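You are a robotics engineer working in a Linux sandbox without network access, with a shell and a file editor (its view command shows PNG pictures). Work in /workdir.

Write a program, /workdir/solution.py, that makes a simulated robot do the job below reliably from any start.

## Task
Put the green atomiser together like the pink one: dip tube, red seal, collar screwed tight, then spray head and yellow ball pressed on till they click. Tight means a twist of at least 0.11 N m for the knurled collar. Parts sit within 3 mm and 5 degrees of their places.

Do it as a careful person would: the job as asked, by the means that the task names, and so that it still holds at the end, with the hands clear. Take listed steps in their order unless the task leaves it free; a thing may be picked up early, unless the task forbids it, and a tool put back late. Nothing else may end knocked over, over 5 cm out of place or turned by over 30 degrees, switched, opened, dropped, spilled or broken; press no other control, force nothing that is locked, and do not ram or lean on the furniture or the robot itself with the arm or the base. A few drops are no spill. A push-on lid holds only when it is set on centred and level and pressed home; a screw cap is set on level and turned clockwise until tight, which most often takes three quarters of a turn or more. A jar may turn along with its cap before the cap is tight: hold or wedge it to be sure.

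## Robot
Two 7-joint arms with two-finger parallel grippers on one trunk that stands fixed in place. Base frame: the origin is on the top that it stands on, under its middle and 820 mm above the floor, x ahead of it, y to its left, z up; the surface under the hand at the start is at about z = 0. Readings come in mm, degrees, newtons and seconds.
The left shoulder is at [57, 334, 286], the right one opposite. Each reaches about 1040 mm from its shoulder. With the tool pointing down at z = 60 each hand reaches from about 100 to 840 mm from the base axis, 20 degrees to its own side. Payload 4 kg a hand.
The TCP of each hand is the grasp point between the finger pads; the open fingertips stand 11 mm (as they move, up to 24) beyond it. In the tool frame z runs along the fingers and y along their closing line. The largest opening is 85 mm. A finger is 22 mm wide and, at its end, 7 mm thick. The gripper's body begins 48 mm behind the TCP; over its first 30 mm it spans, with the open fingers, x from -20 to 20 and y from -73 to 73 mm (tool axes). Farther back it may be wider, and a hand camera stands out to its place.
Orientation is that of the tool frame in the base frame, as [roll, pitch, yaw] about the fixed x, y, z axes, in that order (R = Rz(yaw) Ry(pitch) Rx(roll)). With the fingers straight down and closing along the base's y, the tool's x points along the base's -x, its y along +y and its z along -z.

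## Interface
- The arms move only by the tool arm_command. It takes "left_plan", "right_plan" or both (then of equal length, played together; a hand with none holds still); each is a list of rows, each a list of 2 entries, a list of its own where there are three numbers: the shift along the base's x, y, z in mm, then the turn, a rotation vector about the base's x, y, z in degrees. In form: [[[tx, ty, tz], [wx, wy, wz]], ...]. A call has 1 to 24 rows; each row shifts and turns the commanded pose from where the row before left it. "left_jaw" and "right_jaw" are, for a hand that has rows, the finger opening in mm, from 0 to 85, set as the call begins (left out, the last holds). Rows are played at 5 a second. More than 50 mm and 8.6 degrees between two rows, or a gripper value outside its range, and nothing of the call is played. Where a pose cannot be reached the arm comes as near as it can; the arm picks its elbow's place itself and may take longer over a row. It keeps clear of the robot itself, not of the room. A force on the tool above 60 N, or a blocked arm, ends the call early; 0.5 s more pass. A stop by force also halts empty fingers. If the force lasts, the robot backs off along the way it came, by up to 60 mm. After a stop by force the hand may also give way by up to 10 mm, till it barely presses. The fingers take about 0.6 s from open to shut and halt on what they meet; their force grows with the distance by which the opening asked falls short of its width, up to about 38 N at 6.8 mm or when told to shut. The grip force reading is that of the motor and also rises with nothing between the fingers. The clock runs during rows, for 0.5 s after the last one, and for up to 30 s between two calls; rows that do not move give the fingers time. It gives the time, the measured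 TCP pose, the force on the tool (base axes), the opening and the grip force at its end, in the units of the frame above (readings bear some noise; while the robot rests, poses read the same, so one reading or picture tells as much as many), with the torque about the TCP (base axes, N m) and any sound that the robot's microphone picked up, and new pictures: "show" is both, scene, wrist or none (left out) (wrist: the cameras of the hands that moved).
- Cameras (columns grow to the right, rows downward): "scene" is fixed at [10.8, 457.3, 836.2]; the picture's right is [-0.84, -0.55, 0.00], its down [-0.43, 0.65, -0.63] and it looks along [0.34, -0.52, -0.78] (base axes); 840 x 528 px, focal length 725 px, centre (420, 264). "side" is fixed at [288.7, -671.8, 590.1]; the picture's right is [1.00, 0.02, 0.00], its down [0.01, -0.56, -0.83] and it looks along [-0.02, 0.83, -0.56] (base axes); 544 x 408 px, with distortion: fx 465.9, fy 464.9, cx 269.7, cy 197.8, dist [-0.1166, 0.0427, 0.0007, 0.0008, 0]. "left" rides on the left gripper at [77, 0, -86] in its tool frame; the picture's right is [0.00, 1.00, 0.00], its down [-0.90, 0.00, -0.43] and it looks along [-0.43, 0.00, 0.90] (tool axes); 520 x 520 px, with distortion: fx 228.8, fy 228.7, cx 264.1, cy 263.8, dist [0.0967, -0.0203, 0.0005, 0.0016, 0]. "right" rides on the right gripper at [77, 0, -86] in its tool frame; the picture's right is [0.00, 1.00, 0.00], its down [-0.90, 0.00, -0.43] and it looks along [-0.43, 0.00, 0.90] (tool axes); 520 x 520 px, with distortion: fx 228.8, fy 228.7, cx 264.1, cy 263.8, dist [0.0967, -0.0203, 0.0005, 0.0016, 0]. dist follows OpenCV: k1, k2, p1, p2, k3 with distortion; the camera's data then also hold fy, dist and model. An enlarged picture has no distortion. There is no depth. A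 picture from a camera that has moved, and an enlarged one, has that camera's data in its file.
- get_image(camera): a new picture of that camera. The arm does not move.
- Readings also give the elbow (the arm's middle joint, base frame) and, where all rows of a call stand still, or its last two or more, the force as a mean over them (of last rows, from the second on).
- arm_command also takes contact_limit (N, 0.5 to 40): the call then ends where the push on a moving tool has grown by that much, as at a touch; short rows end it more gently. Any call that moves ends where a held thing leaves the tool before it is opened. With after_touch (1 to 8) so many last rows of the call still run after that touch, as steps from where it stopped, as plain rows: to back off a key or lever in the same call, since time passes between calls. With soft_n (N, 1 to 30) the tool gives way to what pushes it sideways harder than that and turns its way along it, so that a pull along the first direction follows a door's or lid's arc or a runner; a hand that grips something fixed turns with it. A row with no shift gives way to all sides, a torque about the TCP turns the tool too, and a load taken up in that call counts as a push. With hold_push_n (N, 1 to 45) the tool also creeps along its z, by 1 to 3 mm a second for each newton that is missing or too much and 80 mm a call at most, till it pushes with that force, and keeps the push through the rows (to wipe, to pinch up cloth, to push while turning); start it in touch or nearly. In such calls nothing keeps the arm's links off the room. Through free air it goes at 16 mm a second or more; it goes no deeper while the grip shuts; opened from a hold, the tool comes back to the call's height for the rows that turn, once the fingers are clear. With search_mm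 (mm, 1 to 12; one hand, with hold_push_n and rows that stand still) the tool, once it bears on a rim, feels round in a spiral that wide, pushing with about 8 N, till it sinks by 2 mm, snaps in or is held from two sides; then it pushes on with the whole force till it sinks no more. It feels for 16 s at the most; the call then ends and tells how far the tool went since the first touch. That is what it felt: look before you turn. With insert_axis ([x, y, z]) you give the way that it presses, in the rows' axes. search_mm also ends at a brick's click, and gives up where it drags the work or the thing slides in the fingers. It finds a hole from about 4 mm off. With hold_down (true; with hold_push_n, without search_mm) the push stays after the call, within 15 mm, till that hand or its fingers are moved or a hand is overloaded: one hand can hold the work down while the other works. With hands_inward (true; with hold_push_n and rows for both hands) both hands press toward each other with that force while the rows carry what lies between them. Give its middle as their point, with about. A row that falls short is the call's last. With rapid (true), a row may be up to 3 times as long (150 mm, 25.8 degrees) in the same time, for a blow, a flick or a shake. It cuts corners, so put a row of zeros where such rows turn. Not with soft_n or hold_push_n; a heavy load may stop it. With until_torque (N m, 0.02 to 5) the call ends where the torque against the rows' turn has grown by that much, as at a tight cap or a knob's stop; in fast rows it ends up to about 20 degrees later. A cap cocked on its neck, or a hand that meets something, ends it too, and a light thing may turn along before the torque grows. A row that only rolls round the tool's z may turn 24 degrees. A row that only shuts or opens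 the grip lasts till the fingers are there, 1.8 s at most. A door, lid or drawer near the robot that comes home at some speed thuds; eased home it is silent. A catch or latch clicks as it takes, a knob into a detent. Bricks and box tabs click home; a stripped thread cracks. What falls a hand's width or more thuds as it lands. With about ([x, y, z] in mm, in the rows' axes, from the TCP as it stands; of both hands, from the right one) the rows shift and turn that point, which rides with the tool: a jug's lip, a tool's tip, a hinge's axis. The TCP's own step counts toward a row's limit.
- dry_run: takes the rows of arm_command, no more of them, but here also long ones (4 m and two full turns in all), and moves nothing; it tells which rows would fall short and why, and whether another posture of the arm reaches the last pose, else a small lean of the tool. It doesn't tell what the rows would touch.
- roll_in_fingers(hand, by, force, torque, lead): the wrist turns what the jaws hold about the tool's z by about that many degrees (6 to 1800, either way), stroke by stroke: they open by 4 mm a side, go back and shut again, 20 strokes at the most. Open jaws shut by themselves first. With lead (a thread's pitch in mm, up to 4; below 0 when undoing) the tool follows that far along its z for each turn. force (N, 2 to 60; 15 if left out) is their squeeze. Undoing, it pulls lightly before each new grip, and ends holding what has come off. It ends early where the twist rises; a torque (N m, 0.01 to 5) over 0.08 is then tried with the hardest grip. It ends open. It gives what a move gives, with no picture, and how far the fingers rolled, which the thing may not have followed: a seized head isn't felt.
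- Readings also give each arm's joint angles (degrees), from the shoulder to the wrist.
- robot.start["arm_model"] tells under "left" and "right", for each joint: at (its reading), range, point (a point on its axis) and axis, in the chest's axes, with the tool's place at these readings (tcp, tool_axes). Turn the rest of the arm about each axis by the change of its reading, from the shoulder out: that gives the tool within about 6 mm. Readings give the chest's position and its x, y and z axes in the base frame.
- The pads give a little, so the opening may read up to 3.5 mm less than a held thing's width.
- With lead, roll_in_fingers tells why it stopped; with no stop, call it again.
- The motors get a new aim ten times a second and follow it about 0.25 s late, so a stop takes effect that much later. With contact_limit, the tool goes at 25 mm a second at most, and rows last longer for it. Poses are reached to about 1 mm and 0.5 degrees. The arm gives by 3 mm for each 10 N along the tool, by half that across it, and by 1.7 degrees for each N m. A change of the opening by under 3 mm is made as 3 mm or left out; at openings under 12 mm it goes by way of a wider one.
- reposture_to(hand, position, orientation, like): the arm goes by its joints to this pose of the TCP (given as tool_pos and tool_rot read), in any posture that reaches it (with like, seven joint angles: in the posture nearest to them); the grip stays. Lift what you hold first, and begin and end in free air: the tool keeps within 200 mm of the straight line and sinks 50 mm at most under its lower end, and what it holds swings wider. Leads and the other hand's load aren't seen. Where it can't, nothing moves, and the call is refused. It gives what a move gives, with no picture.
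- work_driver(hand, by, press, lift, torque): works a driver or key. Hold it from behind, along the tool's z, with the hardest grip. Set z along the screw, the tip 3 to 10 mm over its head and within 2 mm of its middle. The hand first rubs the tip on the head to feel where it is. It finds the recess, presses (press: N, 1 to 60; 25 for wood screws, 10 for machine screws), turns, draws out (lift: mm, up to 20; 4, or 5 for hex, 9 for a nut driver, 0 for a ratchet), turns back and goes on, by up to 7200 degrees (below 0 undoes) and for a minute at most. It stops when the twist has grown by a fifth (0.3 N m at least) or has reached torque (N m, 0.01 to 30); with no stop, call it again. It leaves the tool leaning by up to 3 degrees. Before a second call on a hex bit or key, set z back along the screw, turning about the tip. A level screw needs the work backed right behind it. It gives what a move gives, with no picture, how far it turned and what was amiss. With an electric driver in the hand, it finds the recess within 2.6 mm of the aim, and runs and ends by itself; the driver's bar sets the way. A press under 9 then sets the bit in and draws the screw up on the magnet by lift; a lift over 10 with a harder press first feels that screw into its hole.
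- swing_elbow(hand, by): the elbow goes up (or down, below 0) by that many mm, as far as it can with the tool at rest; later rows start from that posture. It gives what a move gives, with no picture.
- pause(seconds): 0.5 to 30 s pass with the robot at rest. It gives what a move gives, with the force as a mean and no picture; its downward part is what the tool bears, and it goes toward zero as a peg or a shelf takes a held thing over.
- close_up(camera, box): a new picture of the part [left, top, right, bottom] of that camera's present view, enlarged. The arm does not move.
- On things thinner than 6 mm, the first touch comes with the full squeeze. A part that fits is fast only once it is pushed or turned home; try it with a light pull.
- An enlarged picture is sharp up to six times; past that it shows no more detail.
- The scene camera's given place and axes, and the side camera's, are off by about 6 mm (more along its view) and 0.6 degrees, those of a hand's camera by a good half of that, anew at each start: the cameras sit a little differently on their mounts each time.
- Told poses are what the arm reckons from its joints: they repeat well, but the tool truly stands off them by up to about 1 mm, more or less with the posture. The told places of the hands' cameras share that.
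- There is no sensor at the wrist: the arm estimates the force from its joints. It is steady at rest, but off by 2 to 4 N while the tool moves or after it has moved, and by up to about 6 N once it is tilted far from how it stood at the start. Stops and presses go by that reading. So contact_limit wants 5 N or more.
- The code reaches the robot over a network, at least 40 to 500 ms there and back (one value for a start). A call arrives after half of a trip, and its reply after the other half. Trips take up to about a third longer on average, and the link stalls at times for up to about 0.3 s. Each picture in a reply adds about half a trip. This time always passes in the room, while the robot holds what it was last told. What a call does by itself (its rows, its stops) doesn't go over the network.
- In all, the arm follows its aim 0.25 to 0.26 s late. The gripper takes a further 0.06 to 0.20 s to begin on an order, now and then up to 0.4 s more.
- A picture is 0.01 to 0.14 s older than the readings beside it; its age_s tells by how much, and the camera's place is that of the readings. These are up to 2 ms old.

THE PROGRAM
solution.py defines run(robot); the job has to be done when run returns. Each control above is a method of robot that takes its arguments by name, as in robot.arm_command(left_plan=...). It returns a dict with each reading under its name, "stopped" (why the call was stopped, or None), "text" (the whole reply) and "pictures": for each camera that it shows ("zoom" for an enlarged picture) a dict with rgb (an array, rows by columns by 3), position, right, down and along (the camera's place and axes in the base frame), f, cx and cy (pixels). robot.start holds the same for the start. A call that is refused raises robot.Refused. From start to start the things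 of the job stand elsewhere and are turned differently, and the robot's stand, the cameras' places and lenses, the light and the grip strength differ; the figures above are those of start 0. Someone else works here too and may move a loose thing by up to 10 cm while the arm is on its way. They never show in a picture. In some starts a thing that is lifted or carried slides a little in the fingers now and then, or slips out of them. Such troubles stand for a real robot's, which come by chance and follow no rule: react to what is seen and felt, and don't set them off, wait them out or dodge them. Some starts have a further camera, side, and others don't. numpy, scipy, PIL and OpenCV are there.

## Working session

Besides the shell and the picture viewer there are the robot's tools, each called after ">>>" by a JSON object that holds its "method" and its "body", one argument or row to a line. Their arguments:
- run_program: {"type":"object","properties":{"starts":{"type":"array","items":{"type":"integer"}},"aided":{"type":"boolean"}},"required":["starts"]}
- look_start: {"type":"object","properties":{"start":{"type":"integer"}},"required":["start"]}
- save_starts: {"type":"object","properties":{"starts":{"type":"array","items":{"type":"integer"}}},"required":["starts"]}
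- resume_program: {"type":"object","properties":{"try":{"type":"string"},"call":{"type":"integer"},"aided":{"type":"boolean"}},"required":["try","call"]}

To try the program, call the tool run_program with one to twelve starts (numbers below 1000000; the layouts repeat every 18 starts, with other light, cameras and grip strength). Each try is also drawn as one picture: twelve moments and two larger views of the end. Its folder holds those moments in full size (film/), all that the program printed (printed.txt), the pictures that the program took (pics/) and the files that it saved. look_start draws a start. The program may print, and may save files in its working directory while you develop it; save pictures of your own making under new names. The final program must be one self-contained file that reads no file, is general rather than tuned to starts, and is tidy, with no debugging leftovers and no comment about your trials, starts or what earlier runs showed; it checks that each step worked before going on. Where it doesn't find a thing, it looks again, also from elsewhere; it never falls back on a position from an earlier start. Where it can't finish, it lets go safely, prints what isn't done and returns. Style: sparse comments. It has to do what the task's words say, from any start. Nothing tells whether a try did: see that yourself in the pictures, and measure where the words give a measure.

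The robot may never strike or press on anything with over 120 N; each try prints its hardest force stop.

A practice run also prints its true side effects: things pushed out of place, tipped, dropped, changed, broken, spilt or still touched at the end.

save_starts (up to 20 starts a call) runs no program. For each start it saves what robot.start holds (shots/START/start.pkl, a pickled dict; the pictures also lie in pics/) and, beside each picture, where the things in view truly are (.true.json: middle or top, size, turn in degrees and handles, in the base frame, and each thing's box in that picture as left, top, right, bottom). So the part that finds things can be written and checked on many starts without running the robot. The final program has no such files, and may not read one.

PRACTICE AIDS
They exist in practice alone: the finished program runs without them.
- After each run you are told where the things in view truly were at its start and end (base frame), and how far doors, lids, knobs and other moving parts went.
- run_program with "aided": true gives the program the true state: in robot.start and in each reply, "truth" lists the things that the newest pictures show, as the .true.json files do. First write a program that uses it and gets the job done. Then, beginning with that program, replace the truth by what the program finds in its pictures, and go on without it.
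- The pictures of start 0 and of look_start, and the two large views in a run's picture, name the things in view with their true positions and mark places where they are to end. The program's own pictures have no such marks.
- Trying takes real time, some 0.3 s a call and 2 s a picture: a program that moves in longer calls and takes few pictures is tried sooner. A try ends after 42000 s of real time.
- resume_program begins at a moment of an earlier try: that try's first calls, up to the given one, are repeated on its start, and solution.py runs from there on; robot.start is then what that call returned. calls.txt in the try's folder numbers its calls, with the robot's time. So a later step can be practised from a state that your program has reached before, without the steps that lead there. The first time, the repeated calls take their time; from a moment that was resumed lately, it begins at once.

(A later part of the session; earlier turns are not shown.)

>>> {"method": "run_program", "body": {
  "starts": [1009,2020,3031,4042,5053,6064]
}}

```text
start 1009: the program ran to its end; ended at 446 s after 203 calls; force stops 0; side effects: none; picture: runs/058_start1009/film.png
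truly, at the start (base frame, mm): dip tube middle [349.0, 221.0, 56.0], turned -84.0 degrees; neck seal middle [316.0, 293.0, 26.0], turned -84.0 degrees; knurled collar middle [234.0, 259.0, 21.0], turned -84.0 degrees; spray head middle [317.0, -89.0, 26.0], turned -84.0 degrees; squeeze ball middle [282.0, -167.0, 36.0], turned -84.0 degrees; wax warmer plug middle [641.0, 289.0, 260.0], turned -84.0 degrees; finished pink atomiser middle [386.0, -152.0, 92.0], turned -84.0 degrees; green atomiser bottle middle [319.0, -4.0, 49.0], turned -84.0 degrees; nail lamp button middle [565.0, -47.0, 109.0], slid to -0.0 (shut 0.0, open 3.0); roller heater plug middle [615.0, 518.0, 260.0], turned -84.0 degrees; nail lamp middle [539.0, 6.0, 53.0], turned -84.0 degrees; atomiser work board middle [306.0, 65.0, 35.0], turned -84.0 degrees; roller heater lid middle [490.0, 438.0, 102.0], turned to -0.0 degrees (shut 0.0, open 95.0); make-up lamp switch middle [673.0, 1.0, 375.0], turned to 50.0 degrees (shut 0.0, open 50.0); nail lamp plug middle [663.0, 90.0, 260.0], turned -84.0 degrees; toothbrush charger plug middle [685.0, -109.0, 260.0], turned -84.0 degrees
truly, at the end (base frame, mm): dip tube middle [319.0, -4.0, 72.0], turned -82.0 degrees; neck seal middle [319.0, -4.0, 90.0], turned -66.0 degrees; knurled collar middle [319.0, -4.0, 86.0], turned -121.0 degrees; spray head middle [315.0, -4.0, 118.0], turned -85.0 degrees; squeeze ball middle [320.0, -4.0, 147.0], turned -87.0 degrees; lavender oil bottle pump middle [459.0, -501.0, 157.0], slid to -0.0 (shut 0.0, open 14.0); hair dryer switch middle [314.0, 467.0, 48.0], turned to -0.0 degrees (shut 0.0, open 50.0); hot roller middle [315.0, 524.0, 30.0], turned 96.0 degrees; ultrasonic cleaner lid middle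 [445.0, 680.0, 99.0], turned to -0.0 degrees (shut 0.0, open 100.0); lavender oil bottle middle [465.0, -500.0, 67.0], turned -84.0 degrees; roller heater lid middle [490.0, 438.0, 102.0], turned to -0.0 degrees (shut 0.0, open 95.0); cleaner start button middle [379.0, 622.0, 25.0], slid to -0.0 (shut 0.0, open 3.0); hair dryer middle [301.0, 432.0, 36.0], turned -84.0 degrees; hair dryer plug middle [607.0, 597.0, 260.0], turned -84.0 degrees; roller heater plug middle [615.0, 518.0, 260.0], turned -84.0 degrees; hair dryer cord middle [522.0, 589.0, 56.0]
truly, parts that move: nail lamp button slides from 0 (shut) to 3 (open) mm: -0 at the start, -0 to -0 on the way, -0 at the end; roller heater lid turns from 0 (shut) to 95 (open) degrees: -0 at the start, -0 to -0 on the way, -0 at the end; make-up lamp switch turns from 0 (shut) to 50 (open) degrees: 50 at the start, 50 to 50 on the way, 50 at the end; hair dryer switch turns from 0 (shut) to 50 (open) degrees: -0 at the start, -0 to -0 on the way, -0 at the end; ultrasonic cleaner lid turns from 0 (shut) to 100 (open) degrees: -0 at the start, -0 to -0 on the way, -0 at the end; cleaner start button slides from 0 (shut) to 3 (open) mm: -0 at the start, -0 to -0 on the way, -0 at the end; lavender oil bottle pump slides from 0 (shut) to 14 (open) mm: -0 at the start, -0 to -0 on the way, -0 at the end; wax heat dial turns from 0 (shut) to 140 (open) degrees: 0 at the start, 0 to 0 on the way, 0 at the end
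The atomiser is put together.

start 2020: the program ran to its end; ended at 403 s after 209 calls; force stops 0; side effects: none; picture: runs/058_start2020/film.png
truly, at the start (base frame, mm): dip tube middle [325.0, 194.0, 56.0], turned -83.0 degrees; neck seal middle [291.0, 266.0, 26.0], turned -83.0 degrees; knurled collar middle [209.0, 230.0, 21.0], turned -83.0 degrees; spray head middle [297.0, -116.0, 26.0], turned -83.0 degrees; squeeze ball middle [263.0, -195.0, 36.0], turned -83.0 degrees; nail lamp button middle [545.0, -70.0, 109.0], slid to -0.0 (shut 0.0, open 3.0); toothbrush charger plug middle [666.0, -130.0, 260.0], turned -83.0 degrees; make-up lamp switch middle [652.0, -21.0, 375.0], turned to 50.0 degrees (shut 0.0, open 50.0); wax warmer plug middle [616.0, 266.0, 260.0], turned -83.0 degrees; finished pink atomiser middle [367.0, -178.0, 92.0], turned -83.0 degrees; curling wand plug middle [677.0, -220.0, 260.0], turned -83.0 degrees; nail lamp plug middle [641.0, 68.0, 260.0], turned -83.0 degrees; ring box middle [601.0, -160.0, 497.0], turned -81.0 degrees; nail lamp middle [518.0, -18.0, 53.0], turned -83.0 degrees; ring box lid middle [600.0, -160.0, 519.0], turned to -0.0 degrees (shut 0.0, open 115.0); toothbrush charger cord middle [649.0, -119.0, 85.0]
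truly, at the end (base frame, mm): dip tube middle [297.0, -31.0, 72.0], turned -83.0 degrees; neck seal middle [297.0, -31.0, 90.0], turned -80.0 degrees; knurled collar middle [298.0, -31.0, 86.0], turned -127.0 degrees; spray head middle [293.0, -31.0, 118.0], turned -84.0 degrees; squeeze ball middle [298.0, -31.0, 147.0], turned -83.0 degrees; lavender oil bottle pump middle [445.0, -526.0, 157.0], slid to -0.0 (shut 0.0, open 14.0); ultrasonic cleaner lid middle [414.0, 654.0, 99.0], turned to -0.0 degrees (shut 0.0, open 100.0); lavender oil bottle middle [451.0, -525.0, 67.0], turned -83.0 degrees; hot roller middle [287.0, 497.0, 30.0], turned 97.0 degrees; hair dryer switch middle [287.0, 440.0, 48.0], turned to -0.0 degrees (shut 0.0, open 50.0); roller heater lid middle [463.0, 413.0, 102.0], turned to -0.0 degrees (shut 0.0, open 95.0); cleaner start button middle [349.0, 596.0, 25.0], slid to -0.0 (shut 0.0, open 3.0); roller heater plug middle [587.0, 495.0, 260.0], turned -83.0 degrees; hair dryer cord middle [493.0, 565.0, 56.0]; ultrasonic cleaner middle [410.0, 654.0, 48.0], turned -83.0 degrees; curling wand middle [326.0, -455.0, 18.0], turned -83.0 degrees
truly, parts that move: nail lamp button slides from 0 (shut) to 3 (open) mm: -0 at the start, -0 to -0 on the way, -0 at the end; make-up lamp switch turns from 0 (shut) to 50 (open) degrees: 50 at the start, 50 to 50 on the way, 50 at the end; ring box lid turns from 0 (shut) to 115 (open) degrees: -0 at the start, -0 to -0 on the way, -0 at the end; ultrasonic cleaner lid turns from 0 (shut) to 100 (open) degrees: -0 at the start, -0 to -0 on the way, -0 at the end; hair dryer switch turns from 0 (shut) to 50 (open) degrees: -0 at the start, -0 to -0 on the way, -0 at the end; roller heater lid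 turns from 0 (shut) to 95 (open) degrees: -0 at the start, -0 to -0 on the way, -0 at the end; cleaner start button slides from 0 (shut) to 3 (open) mm: -0 at the start, -0 to -0 on the way, -0 at the end; lavender oil bottle pump slides from 0 (shut) to 14 (open) mm: -0 at the start, -0 to -0 on the way, -0 at the end
The atomiser is put together.

start 3031: the program ran to its end; ended at 493 s after 210 calls; force stops 0; side effects: none; picture: runs/058_start3031/film.png
truly, at the start (base frame, mm): dip tube middle [390.0, 101.0, 56.0], turned -102.0 degrees; neck seal middle [381.0, 180.0, 26.0], turned -102.0 degrees; knurled collar middle [293.0, 173.0, 21.0], turned -102.0 degrees; spray head middle [262.0, -183.0, 26.0], turned -102.0 degrees; squeeze ball middle [203.0, -246.0, 36.0], turned -102.0 degrees; nail lamp button middle [510.0, -221.0, 109.0], slid to -0.0 (shut 0.0, open 3.0); toothbrush charger plug middle [605.0, -318.0, 260.0], turned -102.0 degrees; nail lamp plug middle [647.0, -123.0, 260.0], turned -102.0 degrees; nail lamp middle [502.0, -163.0, 53.0], turned -102.0 degrees; finished pink atomiser middle [307.0, -265.0, 92.0], turned -102.0 degrees; wax warmer plug middle [688.0, 73.0, 260.0], turned -102.0 degrees; curling wand plug middle [586.0, -406.0, 260.0], turned -102.0 degrees; roller heater lid middle [593.0, 262.0, 102.0], turned to -0.0 degrees (shut 0.0, open 95.0); ring box middle [534.0, -324.0, 497.0], turned -101.0 degrees; wax heat dial middle [451.0, 63.0, 40.0], turned to 0.0 degrees (shut 0.0, open 140.0); green atomiser bottle middle [290.0, -103.0, 49.0], turned -102.0 degrees
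truly, at the end (base frame, mm): dip tube middle [291.0, -102.0, 72.0], turned -103.0 degrees; neck seal middle [290.0, -103.0, 90.0], turned -104.0 degrees; knurled collar middle [290.0, -103.0, 86.0], turned -121.0 degrees; spray head middle [287.0, -102.0, 118.0], turned -102.0 degrees; squeeze ball middle [291.0, -104.0, 148.0], turned -72.0 degrees; lavender oil bottle pump middle [266.0, -619.0, 157.0], slid to -0.0 (shut 0.0, open 14.0); oil diffuser lid middle [407.0, -634.0, 108.0], turned to -0.0 degrees (shut 0.0, open 100.0); lavender oil bottle middle [272.0, -620.0, 67.0], turned -102.0 degrees; diffuser button middle [336.0, -619.0, 21.0], slid to -0.0 (shut 0.0, open 3.0); sprung minus contact middle [416.0, -472.0, 24.0], slid to -0.0 (shut 0.0, open 4.0); oil diffuser middle [404.0, -633.0, 45.0], turned -102.0 degrees; oil diffuser cord middle [532.0, -588.0, 83.0]; rechargeable cell middle [296.0, -437.0, 8.0], turned -82.0 degrees; battery charger middle [428.0, -475.0, 14.0], turned -102.0 degrees; curling wand plug middle [586.0, -406.0, 260.0], turned -102.0 degrees; curling wand switch middle [193.0, -414.0, 44.0], turned to -0.0 degrees (shut 0.0, open 50.0)
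truly, parts that move: nail lamp button slides from 0 (shut) to 3 (open) mm: -0 at the start, -0 to -0 on the way, -0 at the end; roller heater lid turns from 0 (shut) to 95 (open) degrees: -0 at the start, -0 to -0 on the way, -0 at the end; wax heat dial turns from 0 (shut) to 140 (open) degrees: 0 at the start, 0 to 0 on the way, 0 at the end; ring box lid turns from 0 (shut) to 115 (open) degrees: -0 at the start, -0 to -0 on the way, -0 at the end; hair dryer switch turns from 0 (shut) to 50 (open) degrees: -0 at the start, -0 to -0 on the way, -0 at the end; lavender oil bottle pump slides from 0 (shut) to 14 (open) mm: -0 at the start, -0 to -0 on the way, -0 at the end; oil diffuser lid turns from 0 (shut) to 100 (open) degrees: -0 at the start, -0 to -0 on the way, -0 at the end; diffuser button slides from 0 (shut) to 3 (open) mm: -0 at the start, -0 to -0 on the way, -0 at the end
The atomiser is put together.

start 4042: the program ran to its end; ended at 396 s after 200 calls; force stops 0; side effects: none; picture: runs/058_start4042/film.png
truly, at the start (base frame, mm): dip tube middle [375.0, 145.0, 56.0], turned -95.0 degrees; neck seal middle [356.0, 221.0, 26.0], turned -95.0 degrees; knurled collar middle [269.0, 203.0, 21.0], turned -95.0 degrees; spray head middle [285.0, -154.0, 26.0], turned -95.0 degrees; squeeze ball middle [235.0, -224.0, 36.0], turned -95.0 degrees; toothbrush charger plug middle [642.0, -243.0, 260.0], turned -95.0 degrees; roller heater lid middle [555.0, 331.0, 102.0], turned to -0.0 degrees (shut 0.0, open 95.0); nail lamp button middle [536.0, -159.0, 109.0], slid to -0.0 (shut 0.0, open 3.0); nail lamp plug middle [658.0, -44.0, 260.0], turned -95.0 degrees; wax heat dial middle [440.0, 114.0, 40.0], turned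 to 0.0 degrees (shut 0.0, open 140.0); roller heater switch middle [479.0, 262.0, 28.0], turned to -0.0 degrees (shut 0.0, open 50.0); curling wand plug middle [635.0, -333.0, 260.0], turned -95.0 degrees; hair dryer switch middle [388.0, 392.0, 48.0], turned to -0.0 degrees (shut 0.0, open 50.0); hair dryer middle [368.0, 361.0, 36.0], turned -95.0 degrees; wax warmer middle [528.0, 107.0, 38.0], turned -95.0 degrees; finished pink atomiser middle [340.0, -229.0, 92.0], turned -95.0 degrees
truly, at the end (base frame, mm): dip tube middle [303.0, -70.0, 72.0], turned -106.0 degrees; neck seal middle [303.0, -70.0, 90.0], turned -127.0 degrees; knurled collar middle [303.0, -71.0, 86.0], turned -118.0 degrees; spray head middle [299.0, -70.0, 118.0], turned -95.0 degrees; squeeze ball middle [303.0, -71.0, 147.0], turned -104.0 degrees; lavender oil bottle pump middle [345.0, -585.0, 157.0], slid to -0.0 (shut 0.0, open 14.0); lavender oil bottle middle [351.0, -586.0, 67.0], turned -95.0 degrees; oil diffuser lid middle [487.0, -582.0, 108.0], turned to -0.0 degrees (shut 0.0, open 100.0); diffuser button middle [415.0, -576.0, 21.0], slid to -0.0 (shut 0.0, open 3.0); hot roller middle [400.0, 449.0, 30.0], turned 85.0 degrees; hair dryer switch middle [388.0, 392.0, 48.0], turned to -0.0 degrees (shut 0.0, open 50.0); curling wand middle [243.0, -492.0, 18.0], turned -95.0 degrees; curling wand switch middle [247.0, -392.0, 44.0], turned to -0.0 degrees (shut 0.0, open 50.0); ultrasonic cleaner lid middle [556.0, 576.0, 99.0], turned to -0.0 degrees (shut 0.0, open 100.0); hair dryer middle [368.0, 361.0, 36.0], turned -95.0 degrees; cleaner start button middle [481.0, 532.0, 25.0], slid to -0.0 (shut 0.0, open 3.0)
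truly, parts that move: roller heater lid turns from 0 (shut) to 95 (open) degrees: -0 at the start, -0 to -0 on the way, -0 at the end; nail lamp button slides from 0 (shut) to 3 (open) mm: -0 at the start, -0 to -0 on the way, -0 at the end; wax heat dial turns from 0 (shut) to 140 (open) degrees: 0 at the start, 0 to 0 on the way, 0 at the end; roller heater switch turns from 0 (shut) to 50 (open) degrees: -0 at the start, -0 to -0 on the way, -0 at the end; hair dryer switch turns from 0 (shut) to 50 (open) degrees: -0 at the start, -0 to -0 on the way, -0 at the end; ultrasonic cleaner lid turns from 0 (shut) to 100 (open) degrees: -0 at the start, -0 to -0 on the way, -0 at the end; cleaner start button slides from 0 (shut) to 3 (open) mm: -0 at the start, -0 to -0 on the way, -0 at the end; lavender oil bottle pump slides from 0 (shut) to 14 (open) mm: -0 at the start, -0 to -0 on the way, -0 at the end
The atomiser is put together.

start 5053: the program ran to its end; ended at 450 s after 235 calls; force stops 0; side effects: none; picture: runs/058_start5053/film.png
truly, at the start (base frame, mm): dip tube middle [333.0, 211.0, 56.0], turned -84.0 degrees; neck seal middle [299.0, 283.0, 26.0], turned -84.0 degrees; knurled collar middle [218.0, 249.0, 21.0], turned -84.0 degrees; spray head middle [301.0, -99.0, 26.0], turned -84.0 degrees; squeeze ball middle [265.0, -177.0, 36.0], turned -84.0 degrees; wax warmer plug middle [624.0, 279.0, 260.0], turned -84.0 degrees; nail lamp button middle [549.0, -57.0, 109.0], slid to -0.0 (shut 0.0, open 3.0); green atomiser bottle middle [302.0, -14.0, 49.0], turned -84.0 degrees; finished pink atomiser middle [369.0, -162.0, 92.0], turned -84.0 degrees; make-up lamp switch middle [657.0, -9.0, 375.0], turned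 to 50.0 degrees (shut 0.0, open 50.0); nail lamp plug middle [647.0, 80.0, 260.0], turned -84.0 degrees; nail lamp middle [523.0, -4.0, 53.0], turned -84.0 degrees; wax heat dial middle [402.0, 194.0, 40.0], turned to 0.0 degrees (shut 0.0, open 140.0); roller heater lid middle [474.0, 428.0, 102.0], turned to -0.0 degrees (shut 0.0, open 95.0); toothbrush charger plug middle [669.0, -119.0, 260.0], turned -84.0 degrees; atomiser work board middle [290.0, 55.0, 35.0], turned -84.0 degrees
truly, at the end (base frame, mm): dip tube middle [303.0, -14.0, 72.0], turned -89.0 degrees; neck seal middle [302.0, -14.0, 90.0], turned -89.0 degrees; knurled collar middle [303.0, -13.0, 86.0], turned -122.0 degrees; spray head middle [299.0, -14.0, 118.0], turned -84.0 degrees; squeeze ball middle [303.0, -14.0, 147.0], turned -84.0 degrees; lavender oil bottle pump middle [442.0, -511.0, 157.0], slid to -0.0 (shut 0.0, open 14.0); ultrasonic cleaner lid middle [428.0, 670.0, 99.0], turned to -0.0 degrees (shut 0.0, open 100.0); hair dryer switch middle [298.0, 457.0, 48.0], turned to -0.0 degrees (shut 0.0, open 50.0); hot roller middle [299.0, 514.0, 30.0], turned 96.0 degrees; lavender oil bottle middle [448.0, -510.0, 67.0], turned -84.0 degrees; roller heater lid middle [474.0, 428.0, 102.0], turned to -0.0 degrees (shut 0.0, open 95.0); cleaner start button middle [362.0, 612.0, 25.0], slid to -0.0 (shut 0.0, open 3.0); hair dryer plug middle [590.0, 587.0, 260.0], turned -84.0 degrees; hair dryer middle [284.0, 422.0, 36.0], turned -84.0 degrees; roller heater plug middle [599.0, 508.0, 260.0], turned -84.0 degrees; hair dryer cord middle [505.0, 579.0, 56.0]
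truly, parts that move: nail lamp button slides from 0 (shut) to 3 (open) mm: -0 at the start, -0 to -0 on the way, -0 at the end; make-up lamp switch turns from 0 (shut) to 50 (open) degrees: 50 at the start, 50 to 50 on the way, 50 at the end; wax heat dial turns from 0 (shut) to 140 (open) degrees: 0 at the start, 0 to 0 on the way, 0 at the end; roller heater lid turns from 0 (shut) to 95 (open) degrees: -0 at the start, -0 to -0 on the way, -0 at the end; ultrasonic cleaner lid turns from 0 (shut) to 100 (open) degrees: -0 at the start, -0 to -0 on the way, -0 at the end; hair dryer switch turns from 0 (shut) to 50 (open) degrees: -0 at the start, -0 to -0 on the way, -0 at the end; cleaner start button slides from 0 (shut) to 3 (open) mm: -0 at the start, -0 to -0 on the way, -0 at the end; curling wand switch turns from 0 (shut) to 50 (open) degrees: -0 at the start, -0 to -0 on the way, -0 at the end
The atomiser is put together.

start 6064: the program ran to its end; ended at 456 s after 210 calls; force stops 0; side effects: none; picture: runs/058_start6064/film.png
truly, at the start (base frame, mm): dip tube middle [336.0, 197.0, 56.0], turned -86.0 degrees; neck seal middle [306.0, 270.0, 26.0], turned -86.0 degrees; knurled collar middle [223.0, 239.0, 21.0], turned -86.0 degrees; spray head middle [293.0, -112.0, 26.0], turned -86.0 degrees; squeeze ball middle [254.0, -188.0, 36.0], turned -86.0 degrees; wax warmer plug middle [631.0, 254.0, 260.0], turned -86.0 degrees; nail lamp button middle [542.0, -79.0, 109.0], slid to -0.0 (shut 0.0, open 3.0); toothbrush charger plug middle [660.0, -145.0, 260.0], turned -86.0 degrees; roller heater lid middle [486.0, 409.0, 102.0], turned to -0.0 degrees (shut 0.0, open 95.0); make-up lamp switch middle [652.0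, -36.0, 375.0], turned to 50.0 degrees (shut 0.0, open 50.0); nail lamp plug middle [645.0, 54.0, 260.0], turned -86.0 degrees; nail lamp middle [518.0, -25.0, 53.0], turned -86.0 degrees; finished pink atomiser middle [358.0, -177.0, 92.0], turned -86.0 degrees; roller heater plug middle [614.0, 483.0, 260.0], turned -86.0 degrees; wax warmer cord middle [616.0, 264.0, 83.0]; curling wand plug middle [666.0, -235.0, 260.0], turned -86.0 degrees
truly, at the end (base frame, mm): dip tube middle [298.0, -27.0, 72.0], turned -81.0 degrees; neck seal middle [298.0, -27.0, 90.0], turned -81.0 degrees; knurled collar middle [298.0, -27.0, 86.0], turned -123.0 degrees; spray head middle [294.0, -27.0, 118.0], turned -87.0 degrees; squeeze ball middle [298.0, -27.0, 147.0], turned -86.0 degrees; lavender oil bottle pump middle [418.0, -529.0, 157.0], slid to -0.0 (shut 0.0, open 14.0); lavender oil bottle middle [424.0, -528.0, 67.0], turned -86.0 degrees; ultrasonic cleaner lid middle [450.0, 652.0, 99.0], turned to -0.0 degrees (shut 0.0, open 100.0); hair dryer switch middle [311.0, 444.0, 48.0], turned to -0.0 degrees (shut 0.0, open 50.0); hot roller middle [314.0, 501.0, 30.0], turned 94.0 degrees; cleaner start button middle [382.0, 597.0, 25.0], slid to -0.0 (shut 0.0, open 3.0); roller heater lid middle [486.0, 409.0, 102.0], turned to -0.0 degrees (shut 0.0, open 95.0); hair dryer middle [296.0, 410.0, 36.0], turned -86.0 degrees; hair dryer plug middle [608.0, 563.0, 260.0], turned -86.0 degrees; oil diffuser lid middle [557.0, -504.0, 108.0], turned to -0.0 degrees (shut 0.0, open 100.0); curling wand middle [303.0, -452.0, 18.0], turned -86.0 degrees
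truly, parts that move: nail lamp button slides from 0 (shut) to 3 (open) mm: -0 at the start, -0 to -0 on the way, -0 at the end; roller heater lid turns from 0 (shut) to 95 (open) degrees: -0 at the start, -0 to -0 on the way, -0 at the end; make-up lamp switch turns from 0 (shut) to 50 (open) degrees: 50 at the start, 50 to 50 on the way, 50 at the end; roller heater switch turns from 0 (shut) to 50 (open) degrees: -0 at the start, -0 to -0 on the way, -0 at the end; wax heat dial turns from 0 (shut) to 140 (open) degrees: 0 at the start, 0 to 0 on the way, 0 at the end; ultrasonic cleaner lid turns from 0 (shut) to 100 (open) degrees: -0 at the start, -0 to -0 on the way, -0 at the end; hair dryer switch turns from 0 (shut) to 50 (open) degrees: -0 at the start, -0 to -0 on the way, -0 at the end; cleaner start button slides from 0 (shut) to 3 (open) mm: -0 at the start, -0 to -0 on the way, -0 at the end
The atomiser is put together.
```

```bash
cd /workdir && md5sum solution.py main.py main_v7.py && wc -l solution.py && ls runs | tail -5
```

```text
649d73e8c8b13d3a727f54d2220d4bbb  solution.py
649d73e8c8b13d3a727f54d2220d4bbb  main.py
649d73e8c8b13d3a727f54d2220d4bbb  main_v7.py
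1111 solution.py
058_start2020
058_start3031
058_start4042
058_start5053
058_start6064
```

>>> {"method": "run_program", "body": {
  "starts": [7074,8084,9003,10013,11007,12002]
}}

```text
start 7074: the program ran to its end; ended at 406 s after 203 calls; force stops 0; side effects: none; picture: runs/059_start7074/film.png
truly, at the start (base frame, mm): dip tube middle [385.0, 125.0, 56.0], turned -98.0 degrees; neck seal middle [370.0, 203.0, 26.0], turned -98.0 degrees; knurled collar middle [282.0, 189.0, 21.0], turned -98.0 degrees; spray head middle [279.0, -168.0, 26.0], turned -98.0 degrees; squeeze ball middle [226.0, -235.0, 36.0], turned -98.0 degrees; ring box middle [562.0, -287.0, 497.0], turned -96.0 degrees; toothbrush charger plug middle [632.0, -275.0, 260.0], turned -98.0 degrees; make-up lamp switch middle [646.0, -166.0, 375.0], turned to 50.0 degrees (shut 0.0, open 50.0); nail lamp button middle [530.0, -186.0, 109.0], slid to -0.0 (shut 0.0, open 3.0); finished pink atomiser middle [330.0, -246.0, 92.0], turned -98.0 degrees; nail lamp plug middle [658.0, -77.0, 260.0], turned -98.0 degrees; roller heater lid middle [574.0, 302.0, 102.0], turned to -0.0 degrees (shut 0.0, open 95.0); wax warmer plug middle [684.0, 121.0, 260.0], turned -98.0 degrees; nail lamp middle [517.0, -129.0, 53.0], turned -98.0 degrees; toothbrush charger cord middle [619.0, -260.0, 85.0]; roller heater switch middle [495.0, 237.0, 28.0], turned to -0.0 degrees (shut 0.0, open 50.0)
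truly, at the end (base frame, mm): dip tube middle [302.0, -86.0, 72.0], turned -96.0 degrees; neck seal middle [301.0, -87.0, 90.0], turned -97.0 degrees; knurled collar middle [301.0, -86.0, 86.0], turned -114.0 degrees; spray head middle [298.0, -86.0, 118.0], turned -95.0 degrees; squeeze ball middle [302.0, -87.0, 147.0], turned -78.0 degrees; lavender oil bottle pump middle [317.0, -602.0, 157.0], slid to -0.0 (shut 0.0, open 14.0); oil diffuser lid middle [459.0, -606.0, 108.0], turned to -0.0 degrees (shut 0.0, open 100.0); lavender oil bottle middle [323.0, -603.0, 67.0], turned -98.0 degrees; diffuser button middle [388.0, -596.0, 21.0], slid to -0.0 (shut 0.0, open 3.0); hot roller middle [425.0, 428.0, 30.0], turned 82.0 degrees; oil diffuser middle [456.0, -605.0, 45.0], turned -98.0 degrees; curling wand switch middle [229.0, -404.0, 44.0], turned to -0.0 degrees (shut 0.0, open 50.0); curling wand middle [221.0, -504.0, 18.0], turned -98.0 degrees; rechargeable cell middle [333.0, -419.0, 8.0], turned -78.0 degrees; hair dryer switch middle [410.0, 372.0, 48.0], turned to -0.0 degrees (shut 0.0, open 50.0); sprung minus contact middle [455.0, -444.0, 24.0], slid to -0.0 (shut 0.0, open 4.0)
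truly, parts that move: make-up lamp switch turns from 0 (shut) to 50 (open) degrees: 50 at the start, 50 to 50 on the way, 50 at the end; nail lamp button slides from 0 (shut) to 3 (open) mm: -0 at the start, -0 to -0 on the way, -0 at the end; roller heater lid turns from 0 (shut) to 95 (open) degrees: -0 at the start, -0 to -0 on the way, -0 at the end; roller heater switch turns from 0 (shut) to 50 (open) degrees: -0 at the start, -0 to -0 on the way, -0 at the end; hair dryer switch turns from 0 (shut) to 50 (open) degrees: -0 at the start, -0 to -0 on the way, -0 at the end; cleaner start button slides from 0 (shut) to 3 (open) mm: -0 at the start, -0 to -0 on the way, -0 at the end; ultrasonic cleaner lid turns from 0 (shut) to 100 (open) degrees: -0 at the start, -0 to -0 on the way, -0 at the end; lavender oil bottle pump slides from 0 (shut) to 14 (open) mm: -0 at the start, -0 to -0 on the way, -0 at the end
The atomiser is put together.

start 8084: the program ran to its end; ended at 429 s after 212 calls; force stops 0; side effects: none; picture: runs/059_start8084/film.png
truly, at the start (base frame, mm): dip tube middle [310.0, 241.0, 56.0], turned -77.0 degrees; neck seal middle [269.0, 309.0, 26.0], turned -77.0 degrees; knurled collar middle [192.0, 266.0, 21.0], turned -77.0 degrees; spray head middle [313.0, -71.0, 26.0], turned -77.0 degrees; squeeze ball middle [286.0, -152.0, 36.0], turned -77.0 degrees; roller heater plug middle [542.0, 565.0, 260.0], turned -77.0 degrees; wax warmer plug middle [593.0, 341.0, 260.0], turned -77.0 degrees; nail lamp button middle [554.0, -1.0, 109.0], slid to -0.0 (shut 0.0, open 3.0); toothbrush charger plug middle [681.0, -49.0, 260.0], turned -77.0 degrees; finished pink atomiser middle [388.0, -126.0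, 92.0], turned -77.0 degrees; hair dryer plug middle [524.0, 643.0, 260.0], turned -77.0 degrees; roller heater lid middle [426.0, 473.0, 102.0], turned to -0.0 degrees (shut 0.0, open 95.0); nail lamp middle [523.0, 48.0, 53.0], turned -77.0 degrees; ring box middle [619.0, -85.0, 497.0], turned -76.0 degrees; nail lamp plug middle [637.0, 146.0, 260.0], turned -77.0 degrees; curling wand cord middle [587.0, -169.0, 49.0]
truly, at the end (base frame, mm): dip tube middle [305.0, 14.0, 72.0], turned -80.0 degrees; neck seal middle [304.0, 15.0, 90.0], turned -109.0 degrees; knurled collar middle [305.0, 14.0, 86.0], turned -149.0 degrees; spray head middle [301.0, 13.0, 118.0], turned -78.0 degrees; squeeze ball middle [306.0, 14.0, 147.0], turned -77.0 degrees; roller heater lid middle [426.0, 473.0, 102.0], turned to -0.0 degrees (shut 0.0, open 95.0); roller heater plug middle [542.0, 565.0, 260.0], turned -77.0 degrees; lavender oil bottle pump middle [499.0, -464.0, 157.0], slid to -0.0 (shut 0.0, open 14.0); hair dryer plug middle [524.0, 643.0, 260.0], turned -77.0 degrees; ultrasonic cleaner lid middle [354.0, 708.0, 99.0], turned to -0.0 degrees (shut 0.0, open 100.0); hair dryer switch middle [248.0, 482.0, 48.0], turned to -0.0 degrees (shut 0.0, open 50.0); hot roller middle [243.0, 539.0, 30.0], turned 103.0 degrees; hair dryer cord middle [441.0, 626.0, 56.0]; cleaner start button middle [295.0, 643.0, 25.0], slid to -0.0 (shut 0.0, open 3.0); roller heater cord middle [525.0, 571.0, 82.0]; roller heater middle [427.0, 473.0, 35.0], turned -77.0 degrees
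truly, parts that move: nail lamp button slides from 0 (shut) to 3 (open) mm: -0 at the start, -0 to -0 on the way, -0 at the end; roller heater lid turns from 0 (shut) to 95 (open) degrees: -0 at the start, -0 to -0 on the way, -0 at the end; ultrasonic cleaner lid turns from 0 (shut) to 100 (open) degrees: -0 at the start, -0 to -0 on the way, -0 at the end; hair dryer switch turns from 0 (shut) to 50 (open) degrees: -0 at the start, -0 to -0 on the way, -0 at the end; cleaner start button slides from 0 (shut) to 3 (open) mm: -0 at the start, -0 to -0 on the way, -0 at the end; wax heat dial turns from 0 (shut) to 140 (open) degrees: 0 at the start, 0 to 0 on the way, 0 at the end; curling wand switch turns from 0 (shut) to 50 (open) degrees: -0 at the start, -0 to -0 on the way, -0 at the end; roller heater switch turns from 0 (shut) to 50 (open) degrees: -0 at the start, -0 to -0 on the way, -0 at the end
The atomiser is put together.

start 9003: the program ran to its end; ended at 462 s after 220 calls; force stops 0; side effects: none; picture: runs/059_start9003/film.png
truly, at the start (base frame, mm): dip tube middle [351.0, 189.0, 56.0], turned -84.0 degrees; neck seal middle [318.0, 261.0, 26.0], turned -84.0 degrees; knurled collar middle [236.0, 227.0, 21.0], turned -84.0 degrees; spray head middle [320.0, -121.0, 26.0], turned -84.0 degrees; squeeze ball middle [284.0, -199.0, 36.0], turned -84.0 degrees; nail lamp button middle [568.0, -78.0, 109.0], slid to -0.0 (shut 0.0, open 3.0); finished pink atomiser middle [388.0, -184.0, 92.0], turned -84.0 degrees; wax warmer plug middle [643.0, 258.0, 260.0], turned -84.0 degrees; nail lamp middle [541.0, -25.0, 53.0], turned -84.0 degrees; make-up lamp switch middle [675.0, -30.0, 375.0], turned to 50.0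 degrees (shut 0.0, open 50.0); roller heater plug middle [617.0, 486.0, 260.0], turned -84.0 degrees; green atomiser bottle middle [321.0, -35.0, 49.0], turned -84.0 degrees; nail lamp plug middle [665.0, 59.0, 260.0], turned -84.0 degrees; roller heater lid middle [492.0, 407.0, 102.0], turned to -0.0 degrees (shut 0.0, open 95.0); toothbrush charger cord middle [672.0, -128.0, 85.0]; curling wand cord middle [582.0, -249.0, 49.0]
truly, at the end (base frame, mm): dip tube middle [322.0, -35.0, 72.0], turned -78.0 degrees; neck seal middle [321.0, -35.0, 90.0], turned -81.0 degrees; knurled collar middle [321.0, -35.0, 86.0], turned -115.0 degrees; spray head middle [318.0, -36.0, 118.0], turned -85.0 degrees; squeeze ball middle [322.0, -36.0, 147.0], turned -84.0 degrees; lavender oil bottle pump middle [462.0, -533.0, 157.0], slid to -0.0 (shut 0.0, open 14.0); ultrasonic cleaner lid middle [446.0, 648.0, 99.0], turned to -0.0 degrees (shut 0.0, open 100.0); hot roller middle [316.0, 493.0, 30.0], turned 96.0 degrees; hair dryer switch middle [316.0, 435.0, 48.0], turned to -0.0 degrees (shut 0.0, open 50.0); lavender oil bottle middle [468.0, -532.0, 67.0], turned -84.0 degrees; cleaner start button middle [380.0, 590.0, 25.0], slid to -0.0 (shut 0.0, open 3.0); roller heater lid middle [492.0, 407.0, 102.0], turned to -0.0 degrees (shut 0.0, open 95.0); hair dryer middle [302.0, 400.0, 36.0], turned -84.0 degrees; hair dryer plug middle [608.0, 566.0, 260.0], turned -84.0 degrees; curling wand middle [344.0, -460.0, 18.0], turned -83.0 degrees; ultrasonic cleaner middle [441.0, 648.0, 48.0], turned -84.0 degrees
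truly, parts that move: nail lamp button slides from 0 (shut) to 3 (open) mm: -0 at the start, -0 to -0 on the way, -0 at the end; make-up lamp switch turns from 0 (shut) to 50 (open) degrees: 50 at the start, 50 to 50 on the way, 50 at the end; roller heater lid turns from 0 (shut) to 95 (open) degrees: -0 at the start, -0 to -0 on the way, -0 at the end; ultrasonic cleaner lid turns from 0 (shut) to 100 (open) degrees: -0 at the start, -0 to -0 on the way, -0 at the end; hair dryer switch turns from 0 (shut) to 50 (open) degrees: -0 at the start, -0 to -0 on the way, -0 at the end; cleaner start button slides from 0 (shut) to 3 (open) mm: -0 at the start, -0 to -0 on the way, -0 at the end; lavender oil bottle pump slides from 0 (shut) to 14 (open) mm: -0 at the start, -0 to -0 on the way, -0 at the end; wax heat dial turns from 0 (shut) to 140 (open) degrees: 0 at the start, 0 to 0 on the way, 0 at the end
Starting over: the dip tube slipped out of the fingers.
The atomiser is put together.

start 10013: the program ran to its end; ended at 369 s after 202 calls; force stops 0; side effects: none; picture: runs/059_start10013/film.png
truly, at the start (base frame, mm): dip tube middle [297.0, 178.0, 56.0], turned -92.0 degrees; neck seal middle [275.0, 254.0, 26.0], turned -92.0 degrees; knurled collar middle [189.0, 232.0, 21.0], turned -92.0 degrees; spray head middle [219.0, -124.0, 26.0], turned -92.0 degrees; squeeze ball middle [172.0, -196.0, 36.0], turned -92.0 degrees; wax warmer plug middle [596.0, 201.0, 260.0], turned -92.0 degrees; roller heater lid middle [469.0, 371.0, 102.0], turned to -0.0 degrees (shut 0.0, open 95.0); roller heater plug middle [605.0, 431.0, 260.0], turned -92.0 degrees; nail lamp plug middle [588.0, 1.0, 260.0], turned -92.0 degrees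; nail lamp button middle [471.0, -119.0, 109.0], slid to -0.0 (shut 0.0, open 3.0); wax warmer cord middle [582.0, 213.0, 83.0]; hair dryer plug middle [608.0, 511.0, 260.0], turned -92.0 degrees; roller heater switch middle [397.0, 299.0, 28.0], turned to -0.0 degrees (shut 0.0, open 50.0); toothbrush charger plug middle [580.0, -198.0, 260.0], turned -92.0 degrees; roller heater middle [470.0, 371.0, 35.0], turned -92.0 degrees; nail lamp middle [453.0, -63.0, 53.0], turned -92.0 degrees
truly, at the end (base frame, mm): dip tube middle [234.0, -40.0, 72.0], turned -92.0 degrees; neck seal middle [233.0, -40.0, 90.0], turned -92.0 degrees; knurled collar middle [234.0, -39.0, 86.0], turned -138.0 degrees; spray head middle [230.0, -40.0, 118.0], turned -93.0 degrees; squeeze ball middle [234.0, -40.0, 147.0], turned -82.0 degrees; lavender oil bottle pump middle [297.0, -553.0, 157.0], slid to -0.0 (shut 0.0, open 14.0); oil diffuser lid middle [438.0, -543.0, 108.0], turned to -0.0 degrees (shut 0.0, open 100.0); lavender oil bottle middle [303.0, -553.0, 67.0], turned -92.0 degrees; ultrasonic cleaner lid middle [461.0, 617.0, 99.0], turned to -0.0 degrees (shut 0.0, open 100.0); oil diffuser plug middle [569.0, -488.0, 260.0], turned -92.0 degrees; hot roller middle [309.0, 483.0, 30.0], turned 88.0 degrees; hair dryer switch middle [300.0, 426.0, 48.0], turned to -0.0 degrees (shut 0.0, open 50.0); diffuser button middle [367.0, -540.0, 21.0], slid to -0.0 (shut 0.0, open 3.0); cleaner start button middle [387.0, 570.0, 25.0], slid to -0.0 (shut 0.0, open 3.0); oil diffuser middle [436.0, -543.0, 45.0], turned -92.0 degrees; roller heater lid middle [469.0, 371.0, 102.0], turned to -0.0 degrees (shut 0.0, open 95.0)
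truly, parts that move: roller heater lid turns from 0 (shut) to 95 (open) degrees: -0 at the start, -0 to -0 on the way, -0 at the end; nail lamp button slides from 0 (shut) to 3 (open) mm: -0 at the start, -0 to -0 on the way, -0 at the end; roller heater switch turns from 0 (shut) to 50 (open) degrees: -0 at the start, -0 to -0 on the way, -0 at the end; hair dryer switch turns from 0 (shut) to 50 (open) degrees: -0 at the start, -0 to -0 on the way, -0 at the end; wax heat dial turns from 0 (shut) to 140 (open) degrees: 0 at the start, 0 to 0 on the way, 0 at the end; ultrasonic cleaner lid turns from 0 (shut) to 100 (open) degrees: -0 at the start, -0 to -0 on the way, -0 at the end; cleaner start button slides from 0 (shut) to 3 (open) mm: -0 at the start, -0 to -0 on the way, -0 at the end; lavender oil bottle pump slides from 0 (shut) to 14 (open) mm: -0 at the start, -0 to -0 on the way, -0 at the end
The atomiser is put together.

start 11007: the program ran to its end; ended at 405 s after 206 calls; force stops 0; side effects: none; picture: runs/059_start11007/film.png
truly, at the start (base frame, mm): dip tube middle [323.0, 238.0, 56.0], turned -78.0 degrees; neck seal middle [283.0, 307.0, 26.0], turned -78.0 degrees; knurled collar middle [205.0, 265.0, 21.0], turned -78.0 degrees; spray head middle [322.0, -74.0, 26.0], turned -78.0 degrees; squeeze ball middle [294.0, -155.0, 36.0], turned -78.0 degrees; wax warmer plug middle [607.0, 334.0, 260.0], turned -78.0 degrees; finished pink atomiser middle [396.0, -130.0, 92.0], turned -78.0 degrees; roller heater plug middle [559.0, 559.0, 260.0], turned -78.0 degrees; nail lamp button middle [564.0, -7.0, 109.0], slid to -0.0 (shut 0.0, open 3.0); roller heater lid middle [443.0, 468.0, 102.0], turned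 to -0.0 degrees (shut 0.0, open 95.0); green atomiser bottle middle [315.0, 12.0, 49.0], turned -78.0 degrees; wax warmer cord middle [591.0, 342.0, 83.0]; nail lamp middle [533.0, 43.0, 53.0], turned -78.0 degrees; wax heat dial middle [394.0, 228.0, 40.0], turned to 0.0 degrees (shut 0.0, open 140.0); roller heater switch middle [390.0, 380.0, 28.0], turned to -0.0 degrees (shut 0.0, open 50.0); wax warmer middle [480.0, 246.0, 38.0], turned -78.0 degrees
truly, at the end (base frame, mm): dip tube middle [315.0, 12.0, 72.0], turned -78.0 degrees; neck seal middle [315.0, 13.0, 90.0], turned -78.0 degrees; knurled collar middle [315.0, 12.0, 86.0], turned -130.0 degrees; spray head middle [311.0, 12.0, 118.0], turned -78.0 degrees; squeeze ball middle [315.0, 12.0, 147.0], turned -78.0 degrees; roller heater lid middle [443.0, 468.0, 102.0], turned to -0.0 degrees (shut 0.0, open 95.0); lavender oil bottle pump middle [502.0, -470.0, 157.0], slid to -0.0 (shut 0.0, open 14.0); roller heater plug middle [559.0, 559.0, 260.0], turned -78.0 degrees; hair dryer switch middle [265.0, 479.0, 48.0], turned to -0.0 degrees (shut 0.0, open 50.0); ultrasonic cleaner lid middle [374.0, 704.0, 99.0], turned to -0.0 degrees (shut 0.0, open 100.0); hot roller middle [260.0, 537.0, 30.0], turned 102.0 degrees; hair dryer cord middle [460.0, 621.0, 56.0]; cleaner start button middle [314.0, 640.0, 25.0], slid to -0.0 (shut 0.0, open 3.0); hair dryer middle [255.0, 444.0, 36.0], turned -78.0 degrees; roller heater middle [443.0, 468.0, 35.0], turned -78.0 degrees; lavender oil bottle middle [508.0, -469.0, 67.0], turned -78.0 degrees
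truly, parts that move: nail lamp button slides from 0 (shut) to 3 (open) mm: -0 at the start, -0 to -0 on the way, -0 at the end; roller heater lid turns from 0 (shut) to 95 (open) degrees: -0 at the start, -0 to -0 on the way, -0 at the end; wax heat dial turns from 0 (shut) to 140 (open) degrees: 0 at the start, 0 to 0 on the way, 0 at the end; roller heater switch turns from 0 (shut) to 50 (open) degrees: -0 at the start, -0 to -0 on the way, -0 at the end; hair dryer switch turns from 0 (shut) to 50 (open) degrees: -0 at the start, -0 to -0 on the way, -0 at the end; ultrasonic cleaner lid turns from 0 (shut) to 100 (open) degrees: -0 at the start, -0 to -0 on the way, -0 at the end; cleaner start button slides from 0 (shut) to 3 (open) mm: -0 at the start, -0 to -0 on the way, -0 at the end; lavender oil bottle pump slides from 0 (shut) to 14 (open) mm: -0 at the start, -0 to -0 on the way, -0 at the end
The atomiser is put together.

start 12002: the program ran to its end; ended at 411 s after 228 calls; force stops 0; side effects: none; picture: runs/059_start12002/film.png
truly, at the start (base frame, mm): dip tube middle [367.0, 153.0, 56.0], turned -91.0 degrees; neck seal middle [343.0, 229.0, 26.0], turned -91.0 degrees; knurled collar middle [258.0, 205.0, 21.0], turned -91.0 degrees; spray head middle [296.0, -151.0, 26.0], turned -91.0 degrees; squeeze ball middle [250.0, -223.0, 36.0], turned -91.0 degrees; wax warmer plug middle [665.0, 183.0, 260.0], turned -91.0 degrees; roller heater lid middle [535.0, 350.0, 102.0], turned to -0.0 degrees (shut 0.0, open 95.0); roller heater plug middle [669.0, 413.0, 260.0], turned -91.0 degrees; roller heater switch middle [464.0, 277.0, 28.0], turned to -0.0 degrees (shut 0.0, open 50.0); hair dryer plug middle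 [670.0, 493.0, 260.0], turned -91.0 degrees; nail lamp button middle [547.0, -140.0, 109.0], slid to -0.0 (shut 0.0, open 3.0); wax warmer cord middle [651.0, 194.0, 83.0]; green atomiser bottle middle [308.0, -66.0, 49.0], turned -91.0 degrees; nail lamp plug middle [662.0, -17.0, 260.0], turned -91.0 degrees; roller heater middle [535.0, 350.0, 35.0], turned -91.0 degrees; finished pink atomiser middle [355.0, -222.0, 92.0], turned -91.0 degrees
truly, at the end (base frame, mm): dip tube middle [308.0, -66.0, 72.0], turned -82.0 degrees; neck seal middle [308.0, -66.0, 90.0], turned -82.0 degrees; knurled collar middle [308.0, -66.0, 86.0], turned -106.0 degrees; spray head middle [304.0, -66.0, 118.0], turned -90.0 degrees; squeeze ball middle [308.0, -66.0, 147.0], turned -91.0 degrees; lavender oil bottle pump middle [383.0, -577.0, 157.0], slid to -0.0 (shut 0.0, open 14.0); lavender oil bottle middle [389.0, -577.0, 67.0], turned -91.0 degrees; hot roller middle [372.0, 458.0, 30.0], turned 89.0 degrees; oil diffuser lid middle [524.0, -565.0, 108.0], turned to -0.0 degrees (shut 0.0, open 100.0); ultrasonic cleaner lid middle [520.0, 596.0, 99.0], turned to -0.0 degrees (shut 0.0, open 100.0); hair dryer switch middle [364.0, 401.0, 48.0], turned to -0.0 degrees (shut 0.0, open 50.0); cleaner start button middle [448.0, 547.0, 25.0], slid to -0.0 (shut 0.0, open 3.0); curling wand middle [276.0, -490.0, 18.0], turned -91.0 degrees; curling wand switch middle [273.0, -390.0, 44.0], turned to -0.0 degrees (shut 0.0, open 50.0); diffuser button middle [453.0, -563.0, 21.0], slid to -0.0 (shut 0.0, open 3.0); hair dryer middle [346.0, 369.0, 36.0], turned -91.0 degrees
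truly, parts that move: roller heater lid turns from 0 (shut) to 95 (open) degrees: -0 at the start, -0 to -0 on the way, -0 at the end; roller heater switch turns from 0 (shut) to 50 (open) degrees: -0 at the start, -0 to -0 on the way, -0 at the end; nail lamp button slides from 0 (shut) to 3 (open) mm: -0 at the start, -0 to -0 on the way, -0 at the end; hair dryer switch turns from 0 (shut) to 50 (open) degrees: -0 at the start, -0 to -0 on the way, -0 at the end; wax heat dial turns from 0 (shut) to 140 (open) degrees: 0 at the start, 0 to 0 on the way, 0 at the end; ultrasonic cleaner lid turns from 0 (shut) to 100 (open) degrees: -0 at the start, -0 to -0 on the way, -0 at the end; cleaner start button slides from 0 (shut) to 3 (open) mm: -0 at the start, -0 to -0 on the way, -0 at the end; lavender oil bottle pump slides from 0 (shut) to 14 (open) mm: -0 at the start, -0 to -0 on the way, -0 at the end
The atomiser is put together.
```

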